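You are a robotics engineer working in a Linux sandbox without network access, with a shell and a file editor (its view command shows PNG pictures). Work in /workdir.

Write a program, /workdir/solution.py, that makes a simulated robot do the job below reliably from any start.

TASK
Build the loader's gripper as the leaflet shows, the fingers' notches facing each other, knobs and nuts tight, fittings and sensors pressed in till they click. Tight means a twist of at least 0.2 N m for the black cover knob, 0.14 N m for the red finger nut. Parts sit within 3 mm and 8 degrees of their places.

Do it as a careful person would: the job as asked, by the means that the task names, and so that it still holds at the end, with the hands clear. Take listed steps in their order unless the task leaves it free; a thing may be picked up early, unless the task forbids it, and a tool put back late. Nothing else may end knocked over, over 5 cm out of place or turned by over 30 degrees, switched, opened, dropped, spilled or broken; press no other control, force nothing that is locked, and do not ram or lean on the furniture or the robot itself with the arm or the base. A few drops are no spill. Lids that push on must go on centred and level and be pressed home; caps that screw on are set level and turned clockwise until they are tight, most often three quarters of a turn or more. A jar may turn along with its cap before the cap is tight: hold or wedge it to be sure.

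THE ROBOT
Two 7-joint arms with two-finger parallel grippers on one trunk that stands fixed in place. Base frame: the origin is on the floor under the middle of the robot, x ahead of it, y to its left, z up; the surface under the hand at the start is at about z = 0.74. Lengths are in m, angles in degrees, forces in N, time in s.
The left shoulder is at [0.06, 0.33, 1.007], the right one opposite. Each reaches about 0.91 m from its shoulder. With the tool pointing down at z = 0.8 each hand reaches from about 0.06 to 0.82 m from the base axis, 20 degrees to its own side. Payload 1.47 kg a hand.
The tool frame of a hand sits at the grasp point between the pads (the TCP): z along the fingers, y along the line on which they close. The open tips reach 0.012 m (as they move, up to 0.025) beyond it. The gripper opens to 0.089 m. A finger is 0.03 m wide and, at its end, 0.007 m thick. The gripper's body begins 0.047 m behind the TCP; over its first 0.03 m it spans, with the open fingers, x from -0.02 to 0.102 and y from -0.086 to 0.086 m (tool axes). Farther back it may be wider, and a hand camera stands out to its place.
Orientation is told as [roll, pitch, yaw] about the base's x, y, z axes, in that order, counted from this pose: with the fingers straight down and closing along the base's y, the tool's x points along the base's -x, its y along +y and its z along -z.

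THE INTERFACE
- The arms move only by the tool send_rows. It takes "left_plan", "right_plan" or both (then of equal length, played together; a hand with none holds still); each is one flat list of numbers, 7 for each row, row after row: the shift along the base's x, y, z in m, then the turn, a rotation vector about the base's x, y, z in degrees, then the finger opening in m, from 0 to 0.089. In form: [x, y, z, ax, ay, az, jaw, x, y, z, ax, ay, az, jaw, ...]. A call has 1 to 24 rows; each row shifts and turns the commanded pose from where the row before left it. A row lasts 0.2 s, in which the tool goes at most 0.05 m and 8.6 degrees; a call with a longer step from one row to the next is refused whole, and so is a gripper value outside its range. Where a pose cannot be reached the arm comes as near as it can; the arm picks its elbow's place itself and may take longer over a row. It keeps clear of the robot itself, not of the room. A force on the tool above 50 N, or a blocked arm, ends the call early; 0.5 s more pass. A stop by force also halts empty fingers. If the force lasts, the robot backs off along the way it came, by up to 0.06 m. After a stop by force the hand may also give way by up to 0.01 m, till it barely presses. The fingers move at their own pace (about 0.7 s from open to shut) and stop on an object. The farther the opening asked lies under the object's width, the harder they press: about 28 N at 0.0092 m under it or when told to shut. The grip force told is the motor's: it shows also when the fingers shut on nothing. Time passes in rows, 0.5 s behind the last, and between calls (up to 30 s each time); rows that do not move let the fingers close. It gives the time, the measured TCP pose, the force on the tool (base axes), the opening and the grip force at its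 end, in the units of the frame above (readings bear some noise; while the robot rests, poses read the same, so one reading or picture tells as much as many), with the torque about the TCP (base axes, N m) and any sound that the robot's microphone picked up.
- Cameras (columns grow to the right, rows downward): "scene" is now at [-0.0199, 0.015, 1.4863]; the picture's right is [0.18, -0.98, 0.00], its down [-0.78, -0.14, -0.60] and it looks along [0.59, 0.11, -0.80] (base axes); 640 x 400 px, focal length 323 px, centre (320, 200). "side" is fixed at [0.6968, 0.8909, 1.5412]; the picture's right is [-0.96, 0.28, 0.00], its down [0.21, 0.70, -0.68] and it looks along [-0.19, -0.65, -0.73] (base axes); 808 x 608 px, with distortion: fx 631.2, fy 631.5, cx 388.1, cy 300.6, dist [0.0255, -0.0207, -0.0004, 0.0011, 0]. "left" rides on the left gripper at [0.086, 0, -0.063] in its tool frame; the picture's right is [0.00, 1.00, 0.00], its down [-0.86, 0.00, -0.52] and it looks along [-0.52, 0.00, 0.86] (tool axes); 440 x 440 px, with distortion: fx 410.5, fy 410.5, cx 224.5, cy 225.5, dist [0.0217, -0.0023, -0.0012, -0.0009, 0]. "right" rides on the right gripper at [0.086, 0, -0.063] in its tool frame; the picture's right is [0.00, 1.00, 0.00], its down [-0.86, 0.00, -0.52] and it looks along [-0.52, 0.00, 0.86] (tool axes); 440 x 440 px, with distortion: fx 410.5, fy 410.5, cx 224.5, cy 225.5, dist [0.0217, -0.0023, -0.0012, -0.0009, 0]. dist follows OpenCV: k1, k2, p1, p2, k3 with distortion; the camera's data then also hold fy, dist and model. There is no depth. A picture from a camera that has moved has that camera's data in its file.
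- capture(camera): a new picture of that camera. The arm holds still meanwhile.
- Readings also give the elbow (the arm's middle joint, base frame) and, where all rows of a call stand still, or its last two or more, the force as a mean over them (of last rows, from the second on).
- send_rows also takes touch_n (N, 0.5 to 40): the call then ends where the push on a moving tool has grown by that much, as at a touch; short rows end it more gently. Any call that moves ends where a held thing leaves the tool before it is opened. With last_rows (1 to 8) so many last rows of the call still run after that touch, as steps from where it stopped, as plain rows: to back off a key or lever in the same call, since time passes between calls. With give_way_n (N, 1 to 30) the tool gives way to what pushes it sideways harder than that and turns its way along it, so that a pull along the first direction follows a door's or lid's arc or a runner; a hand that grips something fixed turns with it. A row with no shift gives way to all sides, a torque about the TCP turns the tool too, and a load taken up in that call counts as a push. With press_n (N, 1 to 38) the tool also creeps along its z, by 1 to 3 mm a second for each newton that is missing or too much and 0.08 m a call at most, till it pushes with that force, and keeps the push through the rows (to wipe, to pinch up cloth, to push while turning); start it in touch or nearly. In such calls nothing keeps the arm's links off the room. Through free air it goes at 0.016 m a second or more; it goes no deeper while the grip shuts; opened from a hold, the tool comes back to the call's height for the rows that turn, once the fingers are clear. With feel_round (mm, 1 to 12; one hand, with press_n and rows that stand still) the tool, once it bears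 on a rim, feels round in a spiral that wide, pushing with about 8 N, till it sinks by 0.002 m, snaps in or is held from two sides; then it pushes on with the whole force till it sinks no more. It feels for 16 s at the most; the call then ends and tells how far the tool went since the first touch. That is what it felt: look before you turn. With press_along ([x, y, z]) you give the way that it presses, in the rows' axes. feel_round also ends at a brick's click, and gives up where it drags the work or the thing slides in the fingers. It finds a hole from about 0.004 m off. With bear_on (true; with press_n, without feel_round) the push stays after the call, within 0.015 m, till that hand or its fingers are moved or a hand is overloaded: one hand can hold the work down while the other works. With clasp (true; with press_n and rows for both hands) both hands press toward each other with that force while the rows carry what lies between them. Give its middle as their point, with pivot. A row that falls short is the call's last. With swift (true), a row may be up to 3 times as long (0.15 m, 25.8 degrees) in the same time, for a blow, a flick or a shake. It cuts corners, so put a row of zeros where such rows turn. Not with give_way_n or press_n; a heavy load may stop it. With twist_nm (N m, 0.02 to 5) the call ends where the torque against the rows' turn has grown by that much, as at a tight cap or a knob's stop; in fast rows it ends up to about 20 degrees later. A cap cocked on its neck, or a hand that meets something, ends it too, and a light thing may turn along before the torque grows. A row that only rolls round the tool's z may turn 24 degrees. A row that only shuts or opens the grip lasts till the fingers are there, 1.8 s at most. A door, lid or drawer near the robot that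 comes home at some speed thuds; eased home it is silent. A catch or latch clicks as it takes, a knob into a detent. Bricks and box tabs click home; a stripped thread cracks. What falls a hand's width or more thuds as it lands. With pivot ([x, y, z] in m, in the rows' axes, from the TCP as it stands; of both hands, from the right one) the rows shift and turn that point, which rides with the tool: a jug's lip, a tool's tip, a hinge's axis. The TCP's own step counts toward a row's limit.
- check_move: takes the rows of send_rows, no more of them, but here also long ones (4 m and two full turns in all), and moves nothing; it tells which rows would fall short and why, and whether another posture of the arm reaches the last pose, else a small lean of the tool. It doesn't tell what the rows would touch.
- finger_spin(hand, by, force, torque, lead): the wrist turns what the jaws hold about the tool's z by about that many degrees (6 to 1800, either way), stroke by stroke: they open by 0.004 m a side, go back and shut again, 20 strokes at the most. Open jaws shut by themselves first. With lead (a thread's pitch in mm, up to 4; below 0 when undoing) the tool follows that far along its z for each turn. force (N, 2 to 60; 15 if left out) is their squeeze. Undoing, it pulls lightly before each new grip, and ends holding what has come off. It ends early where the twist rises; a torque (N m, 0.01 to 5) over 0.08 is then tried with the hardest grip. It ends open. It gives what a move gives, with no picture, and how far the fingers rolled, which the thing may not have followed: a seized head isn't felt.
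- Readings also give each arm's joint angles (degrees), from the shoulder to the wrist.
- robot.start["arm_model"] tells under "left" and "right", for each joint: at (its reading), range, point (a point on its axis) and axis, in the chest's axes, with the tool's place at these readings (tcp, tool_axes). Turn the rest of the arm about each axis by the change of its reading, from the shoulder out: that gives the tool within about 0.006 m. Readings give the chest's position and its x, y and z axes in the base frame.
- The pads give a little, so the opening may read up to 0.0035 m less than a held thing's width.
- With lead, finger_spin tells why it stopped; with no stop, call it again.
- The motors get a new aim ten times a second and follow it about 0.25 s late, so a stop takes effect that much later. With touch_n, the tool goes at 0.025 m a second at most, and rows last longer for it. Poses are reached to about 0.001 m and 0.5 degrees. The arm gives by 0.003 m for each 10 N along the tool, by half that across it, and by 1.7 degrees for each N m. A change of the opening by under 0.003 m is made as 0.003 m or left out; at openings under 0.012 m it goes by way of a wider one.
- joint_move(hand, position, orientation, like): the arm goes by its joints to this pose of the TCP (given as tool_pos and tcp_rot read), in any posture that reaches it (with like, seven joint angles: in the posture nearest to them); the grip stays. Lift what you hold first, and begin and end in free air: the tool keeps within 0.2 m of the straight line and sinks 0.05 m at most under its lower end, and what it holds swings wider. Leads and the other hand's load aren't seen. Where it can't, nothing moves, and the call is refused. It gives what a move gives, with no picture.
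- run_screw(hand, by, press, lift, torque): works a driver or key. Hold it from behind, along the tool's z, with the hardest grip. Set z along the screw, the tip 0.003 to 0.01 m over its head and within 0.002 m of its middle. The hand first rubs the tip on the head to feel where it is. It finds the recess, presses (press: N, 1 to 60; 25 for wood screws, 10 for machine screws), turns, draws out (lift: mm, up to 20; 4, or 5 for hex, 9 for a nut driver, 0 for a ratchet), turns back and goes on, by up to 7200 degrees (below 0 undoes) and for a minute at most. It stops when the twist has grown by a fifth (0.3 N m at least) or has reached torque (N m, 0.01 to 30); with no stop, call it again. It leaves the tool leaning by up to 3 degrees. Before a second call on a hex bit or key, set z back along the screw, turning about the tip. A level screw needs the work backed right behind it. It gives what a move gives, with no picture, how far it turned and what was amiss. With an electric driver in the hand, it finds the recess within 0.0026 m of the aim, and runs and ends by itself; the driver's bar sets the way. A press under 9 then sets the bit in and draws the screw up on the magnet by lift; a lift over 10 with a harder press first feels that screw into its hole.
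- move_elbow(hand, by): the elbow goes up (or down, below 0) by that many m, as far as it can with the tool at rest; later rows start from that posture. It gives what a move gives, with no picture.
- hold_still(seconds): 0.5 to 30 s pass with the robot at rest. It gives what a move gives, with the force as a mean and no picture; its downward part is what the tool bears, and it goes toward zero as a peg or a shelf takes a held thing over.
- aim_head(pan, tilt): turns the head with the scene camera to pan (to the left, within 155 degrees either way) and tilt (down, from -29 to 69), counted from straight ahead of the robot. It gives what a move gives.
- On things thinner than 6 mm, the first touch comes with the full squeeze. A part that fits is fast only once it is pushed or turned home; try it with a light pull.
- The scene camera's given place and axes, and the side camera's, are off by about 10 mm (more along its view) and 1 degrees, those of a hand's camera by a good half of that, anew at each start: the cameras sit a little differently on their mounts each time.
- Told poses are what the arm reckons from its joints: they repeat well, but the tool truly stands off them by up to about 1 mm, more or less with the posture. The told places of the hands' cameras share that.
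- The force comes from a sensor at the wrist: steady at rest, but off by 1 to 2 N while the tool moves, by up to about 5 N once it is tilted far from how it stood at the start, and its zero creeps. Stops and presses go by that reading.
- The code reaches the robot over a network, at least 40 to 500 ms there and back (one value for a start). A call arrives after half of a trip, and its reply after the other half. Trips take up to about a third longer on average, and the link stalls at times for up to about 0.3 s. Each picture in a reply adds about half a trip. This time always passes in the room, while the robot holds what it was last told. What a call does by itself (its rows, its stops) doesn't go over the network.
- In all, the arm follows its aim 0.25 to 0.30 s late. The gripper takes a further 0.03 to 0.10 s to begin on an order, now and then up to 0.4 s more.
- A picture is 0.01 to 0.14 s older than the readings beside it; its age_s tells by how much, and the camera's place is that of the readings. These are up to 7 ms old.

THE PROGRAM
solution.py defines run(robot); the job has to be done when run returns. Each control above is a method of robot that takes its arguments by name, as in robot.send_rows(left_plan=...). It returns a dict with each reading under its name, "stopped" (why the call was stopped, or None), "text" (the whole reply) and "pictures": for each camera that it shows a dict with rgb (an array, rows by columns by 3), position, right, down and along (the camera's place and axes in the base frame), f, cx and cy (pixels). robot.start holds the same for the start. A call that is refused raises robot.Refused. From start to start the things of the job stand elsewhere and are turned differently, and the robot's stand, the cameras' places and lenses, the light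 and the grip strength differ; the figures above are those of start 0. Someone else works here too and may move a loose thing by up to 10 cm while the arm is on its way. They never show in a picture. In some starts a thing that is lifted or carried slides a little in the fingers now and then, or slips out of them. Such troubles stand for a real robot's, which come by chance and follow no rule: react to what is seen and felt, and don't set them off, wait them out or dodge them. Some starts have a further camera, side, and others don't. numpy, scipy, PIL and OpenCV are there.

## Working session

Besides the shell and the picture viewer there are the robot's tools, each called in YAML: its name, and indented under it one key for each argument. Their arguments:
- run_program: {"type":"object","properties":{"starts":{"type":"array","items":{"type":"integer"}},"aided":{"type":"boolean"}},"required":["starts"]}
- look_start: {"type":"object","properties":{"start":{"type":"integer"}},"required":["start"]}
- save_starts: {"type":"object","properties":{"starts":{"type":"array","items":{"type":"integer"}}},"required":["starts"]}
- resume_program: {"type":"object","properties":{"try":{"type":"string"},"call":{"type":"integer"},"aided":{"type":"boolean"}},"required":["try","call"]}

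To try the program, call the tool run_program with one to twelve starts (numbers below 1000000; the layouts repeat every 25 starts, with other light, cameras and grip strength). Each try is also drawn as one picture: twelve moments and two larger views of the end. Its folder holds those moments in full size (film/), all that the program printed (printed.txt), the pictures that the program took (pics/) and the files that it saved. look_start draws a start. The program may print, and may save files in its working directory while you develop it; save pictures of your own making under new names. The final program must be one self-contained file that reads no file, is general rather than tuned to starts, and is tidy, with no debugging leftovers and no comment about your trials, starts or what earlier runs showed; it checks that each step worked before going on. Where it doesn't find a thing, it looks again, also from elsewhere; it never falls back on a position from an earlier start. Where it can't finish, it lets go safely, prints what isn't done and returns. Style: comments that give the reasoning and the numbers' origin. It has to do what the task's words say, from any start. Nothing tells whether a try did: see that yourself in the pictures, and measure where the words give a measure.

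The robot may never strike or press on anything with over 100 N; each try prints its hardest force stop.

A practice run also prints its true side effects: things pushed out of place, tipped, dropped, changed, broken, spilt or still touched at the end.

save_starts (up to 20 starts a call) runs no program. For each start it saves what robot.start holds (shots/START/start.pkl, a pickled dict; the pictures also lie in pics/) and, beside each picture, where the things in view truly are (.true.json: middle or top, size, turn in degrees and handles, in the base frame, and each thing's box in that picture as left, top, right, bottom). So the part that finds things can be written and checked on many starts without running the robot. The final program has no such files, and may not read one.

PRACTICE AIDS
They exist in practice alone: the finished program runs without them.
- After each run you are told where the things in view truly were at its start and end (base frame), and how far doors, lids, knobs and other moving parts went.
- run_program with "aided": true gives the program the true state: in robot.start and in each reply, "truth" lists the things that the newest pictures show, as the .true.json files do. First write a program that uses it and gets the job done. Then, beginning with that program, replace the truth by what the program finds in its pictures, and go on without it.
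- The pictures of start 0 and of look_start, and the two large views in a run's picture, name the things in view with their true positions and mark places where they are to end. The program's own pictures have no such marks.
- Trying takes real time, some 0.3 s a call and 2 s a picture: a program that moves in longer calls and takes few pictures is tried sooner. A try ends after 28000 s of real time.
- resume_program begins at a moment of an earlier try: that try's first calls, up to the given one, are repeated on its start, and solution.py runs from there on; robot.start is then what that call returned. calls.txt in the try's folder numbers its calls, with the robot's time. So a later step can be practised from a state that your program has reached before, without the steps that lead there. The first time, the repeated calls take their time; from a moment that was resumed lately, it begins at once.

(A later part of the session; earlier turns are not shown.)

run_program:
  starts: [1066,1101,1036,1111,1041,1037,1078,1114,1027,151,152,156]

```text
start 1066: the program ran to its end; ended at 1615 s after 988 calls; force stops 0; side effects: none; picture: runs/042_start1066/film.png
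truly, at the start (base frame, m): brass pinion middle [0.598, 0.355, 0.754], turned 135.0 degrees; slotted cover middle [0.692, 0.383, 0.757], turned -94.0 degrees; rack slide middle [0.465, 0.082, 0.767], turned 142.0 degrees; blue riser block middle [0.686, -0.401, 0.746], turned -41.0 degrees; notched finger middle [0.374, -0.232, 0.747], turned 40.0 degrees; rack slide middle [0.435, 0.474, 0.767], turned 114.0 degrees; blue riser block middle [0.456, -0.06, 0.746], turned -74.0 degrees; notched finger middle [0.448, -0.151, 0.747], turned 39.0 degrees; black cover knob middle [0.567, 0.452, 0.748], turned -33.0 degrees; red finger nut middle [0.591, -0.253, 0.748], turned -99.0 degrees; brass air fitting middle [0.69, -0.043, 0.748], turned -15.0 degrees; orange jaw sensor middle [0.602, -0.117, 0.748], turned -109.0 degrees; black cover knob middle [0.443, 0.204, 0.748], turned -92.0 degrees; red finger nut middle [0.79, -0.22, 0.748], turned -112.0 degrees; brass air fitting middle [0.625, -0.193, 0.748], turned 38.0 degrees; orange jaw sensor middle [0.539, -0.094, 0.748], turned -95.0 degrees
truly, at the end (base frame, m): brass pinion middle [0.619, 0.1, 0.79], turned 125.0 degrees; slotted cover middle [0.62, 0.1, 0.791], turned 90.0 degrees; rack slide middle [0.62, 0.085, 0.803], turned -91.0 degrees; blue riser block middle [0.62, 0.048, 0.801], turned 90.0 degrees; notched finger middle [0.62, 0.059, 0.814], turned -90.0 degrees; rack slide middle [0.62, 0.117, 0.803], turned 90.0 degrees; blue riser block middle [0.62, 0.153, 0.801], turned -90.0 degrees; notched finger middle [0.62, 0.142, 0.814], turned 90.0 degrees; black cover knob middle [0.62, 0.198, 0.802], turned -99.0 degrees; red finger nut middle [0.62, 0.048, 0.83], turned -80.0 degrees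; brass air fitting middle [0.57, 0.126, 0.774], turned 91.0 degrees; orange jaw sensor middle [0.57, 0.18, 0.78], turned -77.0 degrees; black cover knob middle [0.62, 0.002, 0.802], turned -142.0 degrees; red finger nut middle [0.62, 0.154, 0.83], turned -42.0 degrees; brass air fitting middle [0.57, 0.074, 0.774], turned 90.0 degrees; orange jaw sensor middle [0.57, 0.02, 0.78], turned -158.0 degrees
Trouble: the sensor slipped out of the fingers
The gripper is built.

start 1101: the program ran to its end; ended at 1473 s after 921 calls; force stops 0; side effects: none; picture: runs/042_start1101/film.png
truly, at the start (base frame, m): brass pinion middle [0.691, -0.054, 0.754], turned 49.0 degrees; slotted cover middle [0.705, 0.227, 0.757], turned -81.0 degrees; rack slide middle [0.435, 0.022, 0.767], turned 13.0 degrees; blue riser block middle [0.776, -0.085, 0.746], turned 70.0 degrees; notched finger middle [0.767, -0.144, 0.747], turned 21.0 degrees; rack slide middle [0.532, 0.254, 0.767], turned -54.0 degrees; blue riser block middle [0.498, -0.064, 0.746], turned 48.0 degrees; notched finger middle [0.564, -0.327, 0.747], turned -159.0 degrees; black cover knob middle [0.391, 0.14, 0.748], turned -133.0 degrees; red finger nut middle [0.442, -0.119, 0.748], turned 84.0 degrees; brass air fitting middle [0.541, -0.244, 0.748], turned -142.0 degrees; orange jaw sensor middle [0.447, -0.292, 0.748], turned 55.0 degrees; black cover knob middle [0.692, 0.07, 0.748], turned 96.0 degrees; red finger nut middle [0.699, -0.118, 0.748], turned 154.0 degrees; brass air fitting middle [0.638, -0.306, 0.748], turned 31.0 degrees; orange jaw sensor middle [0.494, -0.12, 0.748], turned 162.0 degrees
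truly, at the end (base frame, m): brass pinion middle [0.62, -0.05, 0.79], turned 53.0 degrees; slotted cover middle [0.62, -0.05, 0.791], turned -90.0 degrees; rack slide middle [0.62, -0.066, 0.803], turned -91.0 degrees; blue riser block middle [0.62, -0.103, 0.801], turned 0.0 degrees; notched finger middle [0.62, -0.009, 0.814], turned 90.0 degrees; rack slide middle [0.62, -0.034, 0.803], turned 89.0 degrees; blue riser block middle [0.621, 0.002, 0.801], turned 0.0 degrees; notched finger middle [0.62, -0.091, 0.814], turned -90.0 degrees; black cover knob middle [0.62, 0.048, 0.802], turned -176.0 degrees; red finger nut middle [0.62, -0.103, 0.83], turned 121.0 degrees; brass air fitting middle [0.57, -0.024, 0.774], turned 90.0 degrees; orange jaw sensor middle [0.57, 0.03, 0.78], turned 171.0 degrees; black cover knob middle [0.62, -0.148, 0.802], turned 53.0 degrees; red finger nut middle [0.62, 0.003, 0.83], turned 167.0 degrees; brass air fitting middle [0.57, -0.076, 0.774], turned 90.0 degrees; orange jaw sensor middle [0.57, -0.13, 0.78], turned -156.0 degrees
The gripper is built.

start 1036: the program ran to its end; ended at 1342 s after 866 calls; force stops 0; side effects: none; picture: runs/042_start1036/film.png
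truly, at the start (base frame, m): brass pinion middle [0.752, -0.02, 0.754], turned 68.0 degrees; slotted cover middle [0.674, 0.219, 0.757], turned -91.0 degrees; rack slide middle [0.432, -0.067, 0.767], turned 40.0 degrees; blue riser block middle [0.75, -0.142, 0.746], turned -32.0 degrees; notched finger middle [0.373, -0.217, 0.747], turned -66.0 degrees; rack slide middle [0.41, 0.315, 0.767], turned -141.0 degrees; blue riser block middle [0.512, -0.177, 0.746], turned 23.0 degrees; notched finger middle [0.504, 0.027, 0.747], turned -88.0 degrees; black cover knob middle [0.685, -0.052, 0.748], turned -72.0 degrees; red finger nut middle [0.642, -0.36, 0.748], turned -126.0 degrees; brass air fitting middle [0.73, 0.027, 0.748], turned 109.0 degrees; orange jaw sensor middle [0.575, -0.296, 0.748], turned -81.0 degrees; black cover knob middle [0.607, 0.255, 0.748], turned -88.0 degrees; red finger nut middle [0.451, -0.235, 0.748], turned 156.0 degrees; brass air fitting middle [0.45, -0.351, 0.748], turned -136.0 degrees; orange jaw sensor middle [0.639, -0.453, 0.748], turned -83.0 degrees
truly, at the end (base frame, m): brass pinion middle [0.62, -0.05, 0.79], turned 61.0 degrees; slotted cover middle [0.62, -0.051, 0.791], turned -90.0 degrees; rack slide middle [0.62, -0.067, 0.803], turned -91.0 degrees; blue riser block middle [0.62, 0.003, 0.801], turned 0.0 degrees; notched finger middle [0.62, -0.092, 0.814], turned -90.0 degrees; rack slide middle [0.62, -0.034, 0.803], turned 89.0 degrees; blue riser block middle [0.62, -0.104, 0.801], turned 90.0 degrees; notched finger middle [0.621, -0.009, 0.814], turned 91.0 degrees; black cover knob middle [0.62, -0.148, 0.802], turned 151.0 degrees; red finger nut middle [0.62, -0.104, 0.83], turned -106.0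 degrees; brass air fitting middle [0.57, -0.076, 0.774], turned 89.0 degrees; orange jaw sensor middle [0.57, -0.13, 0.78], turned 106.0 degrees; black cover knob middle [0.62, 0.048, 0.802], turned -145.0 degrees; red finger nut middle [0.62, 0.003, 0.83], turned 170.0 degrees; brass air fitting middle [0.57, -0.024, 0.774], turned 90.0 degrees; orange jaw sensor middle [0.57, 0.03, 0.78], turned 170.0 degrees
Trouble: the rack is no longer where it was seen
The gripper is built.

start 1111: the program ran to its end; ended at 1679 s after 939 calls; force stops 0; side effects: none; picture: runs/042_start1111/film.png
truly, at the start (base frame, m): brass pinion middle [0.752, -0.02, 0.754], turned 68.0 degrees; slotted cover middle [0.673, 0.219, 0.757], turned -91.0 degrees; rack slide middle [0.432, -0.067, 0.767], turned 40.0 degrees; blue riser block middle [0.75, -0.141, 0.746], turned -32.0 degrees; notched finger middle [0.373, -0.217, 0.747], turned -66.0 degrees; rack slide middle [0.41, 0.315, 0.767], turned -141.0 degrees; blue riser block middle [0.512, -0.176, 0.746], turned 23.0 degrees; notched finger middle [0.504, 0.028, 0.747], turned -88.0 degrees; black cover knob middle [0.685, -0.052, 0.748], turned -72.0 degrees; red finger nut middle [0.642, -0.36, 0.748], turned -126.0 degrees; brass air fitting middle [0.73, 0.028, 0.748], turned 109.0 degrees; orange jaw sensor middle [0.575, -0.296, 0.748], turned -81.0 degrees; black cover knob middle [0.607, 0.255, 0.748], turned -88.0 degrees; red finger nut middle [0.451, -0.235, 0.748], turned 156.0 degrees; brass air fitting middle [0.45, -0.351, 0.748], turned -136.0 degrees; orange jaw sensor middle [0.639, -0.452, 0.748], turned -83.0 degrees
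truly, at the end (base frame, m): brass pinion middle [0.62, -0.05, 0.79], turned 67.0 degrees; slotted cover middle [0.62, -0.05, 0.791], turned -90.0 degrees; rack slide middle [0.62, -0.066, 0.803], turned -91.0 degrees; blue riser block middle [0.62, 0.004, 0.801], turned -1.0 degrees; notched finger middle [0.62, -0.09, 0.814], turned -91.0 degrees; rack slide middle [0.62, -0.033, 0.803], turned 90.0 degrees; blue riser block middle [0.62, -0.102, 0.801], turned 89.0 degrees; notched finger middle [0.62, -0.008, 0.814], turned 90.0 degrees; black cover knob middle [0.62, -0.148, 0.802], turned -39.0 degrees; red finger nut middle [0.62, -0.103, 0.83], turned 95.0 degrees; brass air fitting middle [0.57, -0.076, 0.774], turned 90.0 degrees; orange jaw sensor middle [0.57, -0.13, 0.78], turned -134.0 degrees; black cover knob middle [0.62, 0.048, 0.802], turned -147.0 degrees; red finger nut middle [0.62, 0.004, 0.83], turned 170.0 degrees; brass air fitting middle [0.57, -0.024, 0.774], turned 89.0 degrees; orange jaw sensor middle [0.57, 0.03, 0.78], turned 170.0 degrees
Trouble: the cover slipped out of the fingers
The gripper is built.

start 1041: the program ran to its end; ended at 1909 s after 1147 calls; force stops 0; side effects: none; picture: runs/042_start1041/film.png
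truly, at the start (base frame, m): brass pinion middle [0.598, 0.355, 0.754], turned 135.0 degrees; slotted cover middle [0.692, 0.383, 0.757], turned -94.0 degrees; rack slide middle [0.465, 0.082, 0.767], turned 142.0 degrees; blue riser block middle [0.686, -0.401, 0.746], turned -41.0 degrees; notched finger middle [0.374, -0.232, 0.747], turned 40.0 degrees; rack slide middle [0.435, 0.474, 0.767], turned 114.0 degrees; blue riser block middle [0.456, -0.06, 0.746], turned -74.0 degrees; notched finger middle [0.448, -0.151, 0.747], turned 39.0 degrees; black cover knob middle [0.567, 0.452, 0.748], turned -33.0 degrees; red finger nut middle [0.591, -0.253, 0.748], turned -99.0 degrees; brass air fitting middle [0.69, -0.043, 0.748], turned -15.0 degrees; orange jaw sensor middle [0.602, -0.117, 0.748], turned -109.0 degrees; black cover knob middle [0.443, 0.204, 0.748], turned -92.0 degrees; red finger nut middle [0.79, -0.22, 0.748], turned -112.0 degrees; brass air fitting middle [0.625, -0.193, 0.748], turned 38.0 degrees; orange jaw sensor middle [0.539, -0.094, 0.748], turned -95.0 degrees
truly, at the end (base frame, m): brass pinion middle [0.619, 0.1, 0.79], turned 124.0 degrees; slotted cover middle [0.62, 0.1, 0.791], turned 90.0 degrees; rack slide middle [0.62, 0.086, 0.803], turned -90.0 degrees; blue riser block middle [0.62, 0.048, 0.801], turned 90.0 degrees; notched finger middle [0.62, 0.06, 0.814], turned -91.0 degrees; rack slide middle [0.62, 0.116, 0.803], turned 90.0 degrees; blue riser block middle [0.62, 0.153, 0.801], turned -90.0 degrees; notched finger middle [0.621, 0.141, 0.814], turned 90.0 degrees; black cover knob middle [0.62, 0.198, 0.802], turned -111.0 degrees; red finger nut middle [0.62, 0.049, 0.83], turned -73.0 degrees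; brass air fitting middle [0.57, 0.126, 0.774], turned 90.0 degrees; orange jaw sensor middle [0.57, 0.18, 0.78], turned -128.0 degrees; black cover knob middle [0.62, 0.002, 0.802], turned -144.0 degrees; red finger nut middle [0.62, 0.153, 0.83], turned -107.0 degrees; brass air fitting middle [0.57, 0.074, 0.774], turned 90.0 degrees; orange jaw sensor middle [0.57, 0.02, 0.78], turned -157.0 degrees
Trouble: it does not show how the cover lies in the fingers
Trouble: the cover slipped out of the fingers
Trouble: the cover is no longer where it was seen
Trouble: the notched finger slipped out of the fingers
Trouble: the notched finger slipped out of the fingers
The gripper is built.

start 1037: the program ran to its end; ended at 1308 s after 841 calls; force stops 0; side effects: none; picture: runs/042_start1037/film.png
truly, at the start (base frame, m): brass pinion middle [0.738, -0.086, 0.754], turned -127.0 degrees; slotted cover middle [0.693, 0.207, 0.757], turned -91.0 degrees; rack slide middle [0.367, 0.173, 0.767], turned 160.0 degrees; blue riser block middle [0.762, -0.258, 0.746], turned -30.0 degrees; notched finger middle [0.521, -0.304, 0.747], turned 13.0 degrees; rack slide middle [0.592, 0.142, 0.767], turned 118.0 degrees; blue riser block middle [0.763, -0.474, 0.746], turned 133.0 degrees; notched finger middle [0.435, 0.026, 0.747], turned 154.0 degrees; black cover knob middle [0.504, -0.009, 0.748], turned -126.0 degrees; red finger nut middle [0.42, -0.371, 0.748], turned 172.0 degrees; brass air fitting middle [0.654, -0.265, 0.748], turned -21.0 degrees; orange jaw sensor middle [0.5, -0.233, 0.748], turned 169.0 degrees; black cover knob middle [0.489, -0.108, 0.748], turned 126.0 degrees; red finger nut middle [0.619, -0.539, 0.748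], turned -167.0 degrees; brass air fitting middle [0.643, -0.471, 0.748], turned -123.0 degrees; orange jaw sensor middle [0.707, -0.232, 0.748], turned 104.0 degrees
truly, at the end (base frame, m): brass pinion middle [0.62, -0.1, 0.79], turned -123.0 degrees; slotted cover middle [0.62, -0.1, 0.791], turned -90.0 degrees; rack slide middle [0.62, -0.083, 0.803], turned 90.0 degrees; blue riser block middle [0.621, -0.046, 0.801], turned 90.0 degrees; notched finger middle [0.62, -0.14, 0.814], turned -90.0 degrees; rack slide middle [0.62, -0.115, 0.803], turned -91.0 degrees; blue riser block middle [0.62, -0.152, 0.801], turned -90.0 degrees; notched finger middle [0.621, -0.058, 0.814], turned 90.0 degrees; black cover knob middle [0.62, -0.002, 0.802], turned -131.0 degrees; red finger nut middle [0.62, -0.046, 0.83], turned -108.0 degrees; brass air fitting middle [0.57, -0.074, 0.774], turned 89.0 degrees; orange jaw sensor middle [0.57, -0.18, 0.78], turned 117.0 degrees; black cover knob middle [0.62, -0.198, 0.802], turned 125.0 degrees; red finger nut middle [0.62, -0.152, 0.83], turned -132.0 degrees; brass air fitting middle [0.57, -0.126, 0.774], turned 90.0 degrees; orange jaw sensor middle [0.57, -0.02, 0.78], turned 179.0 degrees
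The gripper is built.

start 1078: the program ran to its end; ended at 1515 s after 921 calls; force stops 0; side effects: none; picture: runs/042_start1078/film.png
truly, at the start (base frame, m): brass pinion middle [0.492, -0.02, 0.754], turned 11.0 degrees; slotted cover middle [0.74, 0.264, 0.757], turned -94.0 degrees; rack slide middle [0.401, -0.031, 0.767], turned -10.0 degrees; blue riser block middle [0.757, 0.029, 0.746], turned -42.0 degrees; notched finger middle [0.528, -0.458, 0.747], turned 134.0 degrees; rack slide middle [0.457, 0.239, 0.767], turned -6.0 degrees; blue riser block middle [0.413, -0.2, 0.746], turned 6.0 degrees; notched finger middle [0.622, -0.44, 0.747], turned 143.0 degrees; black cover knob middle [0.834, 0.248, 0.748], turned -24.0 degrees; red finger nut middle [0.414, -0.328, 0.748], turned -130.0 degrees; brass air fitting middle [0.906, -0.322, 0.748], turned -132.0 degrees; orange jaw sensor middle [0.868, -0.437, 0.748], turned 12.0 degrees; black cover knob middle [0.544, 0.17, 0.748], turned 17.0 degrees; red finger nut middle [0.424, -0.135, 0.748], turned 16.0 degrees; brass air fitting middle [0.664, -0.248, 0.748], turned -125.0 degrees; orange jaw sensor middle [0.572, -0.309, 0.748], turned -95.0 degrees
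truly, at the end (base frame, m): brass pinion middle [0.67, -0.05, 0.79], turned 13.0 degrees; slotted cover middle [0.67, -0.049, 0.791], turned -90.0 degrees; rack slide middle [0.67, -0.064, 0.803], turned -91.0 degrees; blue riser block middle [0.67, 0.004, 0.801], turned -90.0 degrees; notched finger middle [0.67, -0.09, 0.814], turned -90.0 degrees; rack slide middle [0.67, -0.033, 0.803], turned 89.0 degrees; blue riser block middle [0.67, -0.101, 0.801], turned 89.0 degrees; notched finger middle [0.67, -0.008, 0.814], turned 90.0 degrees; black cover knob middle [0.67, -0.148, 0.802], turned -83.0 degrees; red finger nut middle [0.67, -0.101, 0.83], turned -106.0 degrees; brass air fitting middle [0.62, -0.076, 0.774], turned 89.0 degrees; orange jaw sensor middle [0.62, -0.13, 0.78], turned 171.0 degrees; black cover knob middle [0.67, 0.048, 0.802], turned -55.0 degrees; red finger nut middle [0.67, 0.004, 0.83], turned 24.0 degrees; brass air fitting middle [0.62, -0.024, 0.774], turned 90.0 degrees; orange jaw sensor middle [0.62, 0.03, 0.78], turned -131.0 degrees
Trouble: the rack is no longer where it was seen
The gripper is built.

start 1114: the program ran to its end; ended at 1362 s after 872 calls; force stops 0; side effects: none; picture: runs/042_start1114/film.png
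truly, at the start (base frame, m): brass pinion middle [0.51, 0.083, 0.754], turned 157.0 degrees; slotted cover middle [0.747, 0.262, 0.757], turned -81.0 degrees; rack slide middle [0.454, 0.444, 0.767], turned -136.0 degrees; blue riser block middle [0.752, -0.092, 0.746], turned 177.0 degrees; notched finger middle [0.441, 0.062, 0.747], turned -74.0 degrees; rack slide middle [0.598, 0.393, 0.767], turned -91.0 degrees; blue riser block middle [0.599, -0.4, 0.746], turned 37.0 degrees; notched finger middle [0.498, -0.303, 0.747], turned 136.0 degrees; black cover knob middle [0.518, 0.237, 0.748], turned 147.0 degrees; red finger nut middle [0.738, -0.427, 0.748], turned -110.0 degrees; brass air fitting middle [0.533, -0.234, 0.748], turned -155.0 degrees; orange jaw sensor middle [0.47, -0.047, 0.748], turned 110.0 degrees; black cover knob middle [0.419, 0.351, 0.748], turned -162.0 degrees; red finger nut middle [0.594, -0.223, 0.748], turned -57.0 degrees; brass air fitting middle [0.564, -0.172, 0.748], turned 90.0 degrees; orange jaw sensor middle [0.366, -0.304, 0.748], turned -93.0 degrees
truly, at the end (base frame, m): brass pinion middle [0.62, 0.0, 0.79], turned 154.0 degrees; slotted cover middle [0.62, 0.001, 0.791], turned -90.0 degrees; rack slide middle [0.62, 0.017, 0.803], turned 89.0 degrees; blue riser block middle [0.62, 0.055, 0.801], turned 180.0 degrees; notched finger middle [0.62, 0.043, 0.814], turned 90.0 degrees; rack slide middle [0.62, -0.016, 0.803], turned -91.0 degrees; blue riser block middle [0.62, -0.053, 0.801], turned 89.0 degrees; notched finger middle [0.62, -0.041, 0.814], turned -91.0 degrees; black cover knob middle [0.62, -0.098, 0.802], turned 79.0 degrees; red finger nut middle [0.62, -0.053, 0.83], turned -55.0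 degrees; brass air fitting middle [0.57, 0.026, 0.774], turned 90.0 degrees; orange jaw sensor middle [0.57, 0.08, 0.78], turned 131.0 degrees; black cover knob middle [0.62, 0.098, 0.802], turned 123.0 degrees; red finger nut middle [0.62, 0.054, 0.83], turned -33.0 degrees; brass air fitting middle [0.57, -0.026, 0.774], turned 90.0 degrees; orange jaw sensor middle [0.57, -0.08, 0.78], turned -169.0 degrees
Trouble: the right sensor did not click
The gripper is built.

start 1027: the program ran to its end; ended at 1436 s after 897 calls; force stops 0; side effects: none; picture: runs/042_start1027/film.png
truly, at the start (base frame, m): brass pinion middle [0.744, -0.091, 0.754], turned -17.0 degrees; slotted cover middle [0.681, 0.398, 0.757], turned -95.0 degrees; rack slide middle [0.556, 0.344, 0.767], turned -32.0 degrees; blue riser block middle [0.492, 0.019, 0.746], turned -76.0 degrees; notched finger middle [0.596, -0.309, 0.747], turned -138.0 degrees; rack slide middle [0.731, 0.145, 0.767], turned -85.0 degrees; blue riser block middle [0.448, -0.159, 0.746], turned 146.0 degrees; notched finger middle [0.4, 0.052, 0.747], turned -116.0 degrees; black cover knob middle [0.454, 0.432, 0.748], turned 1.0 degrees; red finger nut middle [0.764, -0.148, 0.748], turned -65.0 degrees; brass air fitting middle [0.4, -0.263, 0.748], turned -71.0 degrees; orange jaw sensor middle [0.513, -0.159, 0.748], turned -171.0 degrees; black cover knob middle [0.463, 0.486, 0.748], turned -122.0 degrees; red finger nut middle [0.685, -0.041, 0.748], turned 180.0 degrees; brass air fitting middle [0.828, -0.365, 0.748], turned -2.0 degrees; orange jaw sensor middle [0.503, -0.276, 0.748], turned 112.0 degrees
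truly, at the end (base frame, m): brass pinion middle [0.62, 0.05, 0.79], turned -4.0 degrees; slotted cover middle [0.62, 0.05, 0.791], turned 90.0 degrees; rack slide middle [0.62, 0.066, 0.803], turned 90.0 degrees; blue riser block middle [0.62, 0.103, 0.801], turned -91.0 degrees; notched finger middle [0.62, 0.009, 0.814], turned -90.0 degrees; rack slide middle [0.62, 0.034, 0.803], turned -91.0 degrees; blue riser block middle [0.62, -0.004, 0.801], turned 89.0 degrees; notched finger middle [0.62, 0.091, 0.814], turned 89.0 degrees; black cover knob middle [0.62, -0.048, 0.802], turned -96.0 degrees; red finger nut middle [0.62, -0.003, 0.83], turned -48.0 degrees; brass air fitting middle [0.57, 0.076, 0.774], turned 90.0 degrees; orange jaw sensor middle [0.57, 0.13, 0.78], turned 169.0 degrees; black cover knob middle [0.62, 0.148, 0.802], turned 129.0 degrees; red finger nut middle [0.62, 0.103, 0.83], turned -114.0 degrees; brass air fitting middle [0.57, 0.024, 0.774], turned 90.0 degrees; orange jaw sensor middle [0.57, -0.03, 0.78], turned 169.0 degrees
Trouble: the left arm fell short
The gripper is built.

start 151: the program ran to its end; ended at 1832 s after 948 calls; force stops 0; side effects: none; picture: runs/042_start151/film.png
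truly, at the start (base frame, m): brass pinion middle [0.691, -0.054, 0.754], turned 49.0 degrees; slotted cover middle [0.705, 0.227, 0.757], turned -81.0 degrees; rack slide middle [0.435, 0.022, 0.767], turned 13.0 degrees; blue riser block middle [0.776, -0.085, 0.746], turned 70.0 degrees; notched finger middle [0.767, -0.144, 0.747], turned 21.0 degrees; rack slide middle [0.532, 0.254, 0.767], turned -54.0 degrees; blue riser block middle [0.498, -0.064, 0.746], turned 48.0 degrees; notched finger middle [0.564, -0.327, 0.747], turned -159.0 degrees; black cover knob middle [0.391, 0.14, 0.748], turned -133.0 degrees; red finger nut middle [0.442, -0.119, 0.748], turned 84.0 degrees; brass air fitting middle [0.541, -0.244, 0.748], turned -142.0 degrees; orange jaw sensor middle [0.447, -0.292, 0.748], turned 55.0 degrees; black cover knob middle [0.692, 0.07, 0.748], turned 96.0 degrees; red finger nut middle [0.699, -0.118, 0.748], turned 154.0 degrees; brass air fitting middle [0.638, -0.306, 0.748], turned 31.0 degrees; orange jaw sensor middle [0.494, -0.12, 0.748], turned 162.0 degrees
truly, at the end (base frame, m): brass pinion middle [0.62, -0.05, 0.79], turned 54.0 degrees; slotted cover middle [0.619, -0.05, 0.791], turned -90.0 degrees; rack slide middle [0.62, -0.067, 0.803], turned -91.0 degrees; blue riser block middle [0.62, -0.103, 0.801], turned 180.0 degrees; notched finger middle [0.62, -0.01, 0.814], turned 90.0 degrees; rack slide middle [0.62, -0.035, 0.803], turned 89.0 degrees; blue riser block middle [0.62, 0.002, 0.801], turned 0.0 degrees; notched finger middle [0.62, -0.091, 0.814], turned -89.0 degrees; black cover knob middle [0.62, 0.048, 0.802], turned -176.0 degrees; red finger nut middle [0.62, -0.104, 0.83], turned 69.0 degrees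; brass air fitting middle [0.57, -0.024, 0.774], turned 90.0 degrees; orange jaw sensor middle [0.57, 0.03, 0.78], turned 170.0 degrees; black cover knob middle [0.62, -0.148, 0.802], turned 52.0 degrees; red finger nut middle [0.62, 0.002, 0.83], turned -145.0 degrees; brass air fitting middle [0.57, -0.076, 0.774], turned 90.0 degrees; orange jaw sensor middle [0.57, -0.13, 0.78], turned 176.0 degrees
The gripper is built.

start 152: the program ran to its end; ended at 1573 s after 973 calls; force stops 0; side effects: none; picture: runs/042_start152/film.png
truly, at the start (base frame, m): brass pinion middle [0.744, -0.091, 0.754], turned -17.0 degrees; slotted cover middle [0.681, 0.398, 0.757], turned -95.0 degrees; rack slide middle [0.556, 0.344, 0.767], turned -32.0 degrees; blue riser block middle [0.492, 0.019, 0.746], turned -76.0 degrees; notched finger middle [0.596, -0.309, 0.747], turned -138.0 degrees; rack slide middle [0.731, 0.145, 0.767], turned -85.0 degrees; blue riser block middle [0.448, -0.159, 0.746], turned 146.0 degrees; notched finger middle [0.4, 0.052, 0.747], turned -116.0 degrees; black cover knob middle [0.454, 0.432, 0.748], turned 1.0 degrees; red finger nut middle [0.764, -0.148, 0.748], turned -65.0 degrees; brass air fitting middle [0.4, -0.263, 0.748], turned -71.0 degrees; orange jaw sensor middle [0.513, -0.159, 0.748], turned -171.0 degrees; black cover knob middle [0.463, 0.486, 0.748], turned -122.0 degrees; red finger nut middle [0.685, -0.041, 0.748], turned 180.0 degrees; brass air fitting middle [0.828, -0.365, 0.748], turned -2.0 degrees; orange jaw sensor middle [0.503, -0.276, 0.748], turned 112.0 degrees
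truly, at the end (base frame, m): brass pinion middle [0.62, 0.05, 0.79], turned -10.0 degrees; slotted cover middle [0.62, 0.05, 0.791], turned 90.0 degrees; rack slide middle [0.62, 0.066, 0.803], turned 90.0 degrees; blue riser block middle [0.62, 0.103, 0.801], turned -90.0 degrees; notched finger middle [0.619, 0.009, 0.814], turned -91.0 degrees; rack slide middle [0.62, 0.034, 0.803], turned -91.0 degrees; blue riser block middle [0.619, -0.003, 0.801], turned 89.0 degrees; notched finger middle [0.62, 0.091, 0.814], turned 90.0 degrees; black cover knob middle [0.62, -0.048, 0.802], turned -116.0 degrees; red finger nut middle [0.62, -0.003, 0.83], turned -76.0 degrees; brass air fitting middle [0.57, 0.076, 0.774], turned 89.0 degrees; orange jaw sensor middle [0.57, 0.13, 0.78], turned 169.0 degrees; black cover knob middle [0.62, 0.148, 0.802], turned 128.0 degrees; red finger nut middle [0.62, 0.103, 0.83], turned -136.0 degrees; brass air fitting middle [0.57, 0.024, 0.774], turned 90.0 degrees; orange jaw sensor middle [0.57, -0.03, 0.78], turned 169.0 degrees
Trouble: the pinion is no longer where it was seen
Trouble: the knob slipped out of the fingers
Trouble: the left arm fell short
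The gripper is built.

start 156: the program ran to its end; ended at 1697 s after 899 calls; force stops 0; side effects: none; picture: runs/042_start156/film.png
truly, at the start (base frame, m): brass pinion middle [0.735, 0.012, 0.754], turned -10.0 degrees; slotted cover middle [0.712, 0.391, 0.757], turned -95.0 degrees; rack slide middle [0.449, 0.171, 0.767], turned 12.0 degrees; blue riser block middle [0.714, 0.155, 0.746], turned -70.0 degrees; notched finger middle [0.555, -0.166, 0.747], turned 154.0 degrees; rack slide middle [0.542, 0.347, 0.767], turned -84.0 degrees; blue riser block middle [0.615, -0.293, 0.746], turned -73.0 degrees; notched finger middle [0.723, -0.378, 0.747], turned -125.0 degrees; black cover knob middle [0.491, 0.505, 0.748], turned 136.0 degrees; red finger nut middle [0.541, -0.262, 0.748], turned 60.0 degrees; brass air fitting middle [0.827, -0.111, 0.748], turned -145.0 degrees; orange jaw sensor middle [0.502, 0.014, 0.748], turned -162.0 degrees; black cover knob middle [0.434, 0.357, 0.748], turned 117.0 degrees; red finger nut middle [0.42, -0.026, 0.748], turned 128.0 degrees; brass air fitting middle [0.398, -0.31, 0.748], turned 6.0 degrees; orange jaw sensor middle [0.562, -0.322, 0.748], turned -82.0 degrees
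truly, at the end (base frame, m): brass pinion middle [0.619, 0.05, 0.79], turned -11.0 degrees; slotted cover middle [0.62, 0.05, 0.791], turned 90.0 degrees; rack slide middle [0.62, 0.036, 0.803], turned -90.0 degrees; blue riser block middle [0.62, 0.103, 0.801], turned 180.0 degrees; notched finger middle [0.621, 0.01, 0.814], turned -90.0 degrees; rack slide middle [0.62, 0.066, 0.803], turned 90.0 degrees; blue riser block middle [0.62, -0.001, 0.801], turned 0.0 degrees; notched finger middle [0.62, 0.092, 0.814], turned 89.0 degrees; black cover knob middle [0.62, 0.148, 0.802], turned 35.0 degrees; red finger nut middle [0.62, -0.001, 0.83], turned 109.0 degrees; brass air fitting middle [0.57, 0.024, 0.774], turned 92.0 degrees; orange jaw sensor middle [0.57, 0.13, 0.78], turned -116.0 degrees; black cover knob middle [0.62, -0.048, 0.802], turned 41.0 degrees; red finger nut middle [0.62, 0.103, 0.83], turned 161.0 degrees; brass air fitting middle [0.57, 0.076, 0.774], turned 90.0 degrees; orange jaw sensor middle [0.57, -0.03, 0.78], turned 170.0 degrees
Trouble: the rack is no longer where it was seen
The gripper is built.
```

```bash
cd /workdir && ls && wc -l src/*.py && ls runs | tail -30
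```

```text
backup_016.py
backup_018.py
backup_021.py
backup_025.py
backup_final_a.py
backup_final_b.py
exp
pics
runs
shots
solution.py
src
src_018_backup
src_027_backup
src_030_backup
start0
tools
v
    15 src/00_head.py
    34 src/05_dev.py
   101 src/10_base.py
   175 src/20_shape.py
   167 src/25_parts.py
   152 src/30_view.py
   211 src/40_see.py
   294 src/50_scene.py
   191 src/55_hunt.py
   244 src/60_arm.py
   322 src/70_plan.py
   729 src/80_job.py
  2635 total
032_start141
032_start142
032_start143
032_start144
033_start145
033_start146
033_start147
033_start148
033_start149
033_start150
033_start151
033_start152
033_start153
033_start154
033_start155
033_start156
034_start140
034_start151
042_start1027
042_start1036
042_start1037
042_start1041
042_start1066
042_start1078
042_start1101
042_start1111
042_start1114
042_start151
042_start152
042_start156
```

```bash
cd /workdir && grep -n -i -E "fell short|did not click|does not show|TROUBLE|SLIP" runs/042_start*/log.txt | cut -c1-220 | head -60
```

```text
runs/042_start1027/log.txt:957:TROUBLE the left arm fell short 
runs/042_start1036/log.txt:183:TROUBLE the rack is no longer where it was seen 
runs/042_start1041/log.txt:296:TROUBLE it does not show how the cover lies in the fingers 
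runs/042_start1041/log.txt:389:TROUBLE the cover slipped out of the fingers 
runs/042_start1041/log.txt:390:SLIP cover [0.533  0.0674 0.8243] [0.358  0.0719 0.74  ]
runs/042_start1041/log.txt:429:TROUBLE the cover is no longer where it was seen 
runs/042_start1041/log.txt:873:TROUBLE the notched finger slipped out of the fingers 
runs/042_start1041/log.txt:875:SLIP notched finger [ 0.3787 -0.2278  0.7964] [ 0.3825 -0.2243  0.74  ]
runs/042_start1041/log.txt:937:TROUBLE the notched finger slipped out of the fingers 
runs/042_start1041/log.txt:939:SLIP notched finger [ 0.5078 -0.1287  0.7966] [ 0.3919 -0.2142  0.74  ]
runs/042_start1066/log.txt:1332:TROUBLE the sensor slipped out of the fingers 
runs/042_start1066/log.txt:1333:SLIP sensor [ 0.4491 -0.0722  0.8044] [ 0.4676 -0.0108  0.7485]
runs/042_start1078/log.txt:191:TROUBLE the rack is no longer where it was seen 
runs/042_start1111/log.txt:292:TROUBLE the cover slipped out of the fingers 
runs/042_start1111/log.txt:293:SLIP cover [0.6757 0.1882 0.8197] [0.6737 0.2192 0.754 ]
runs/042_start1114/log.txt:1190:TROUBLE the right sensor did not click 
runs/042_start152/log.txt:144:TROUBLE the pinion is no longer where it was seen 
runs/042_start152/log.txt:451:TROUBLE the knob slipped out of the fingers 
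runs/042_start152/log.txt:452:SLIP knob [0.4537 0.4306 0.7992] [0.4533 0.4309 0.74  ]
runs/042_start152/log.txt:1069:TROUBLE the left arm fell short 
runs/042_start156/log.txt:215:TROUBLE the rack is no longer where it was seen 
```

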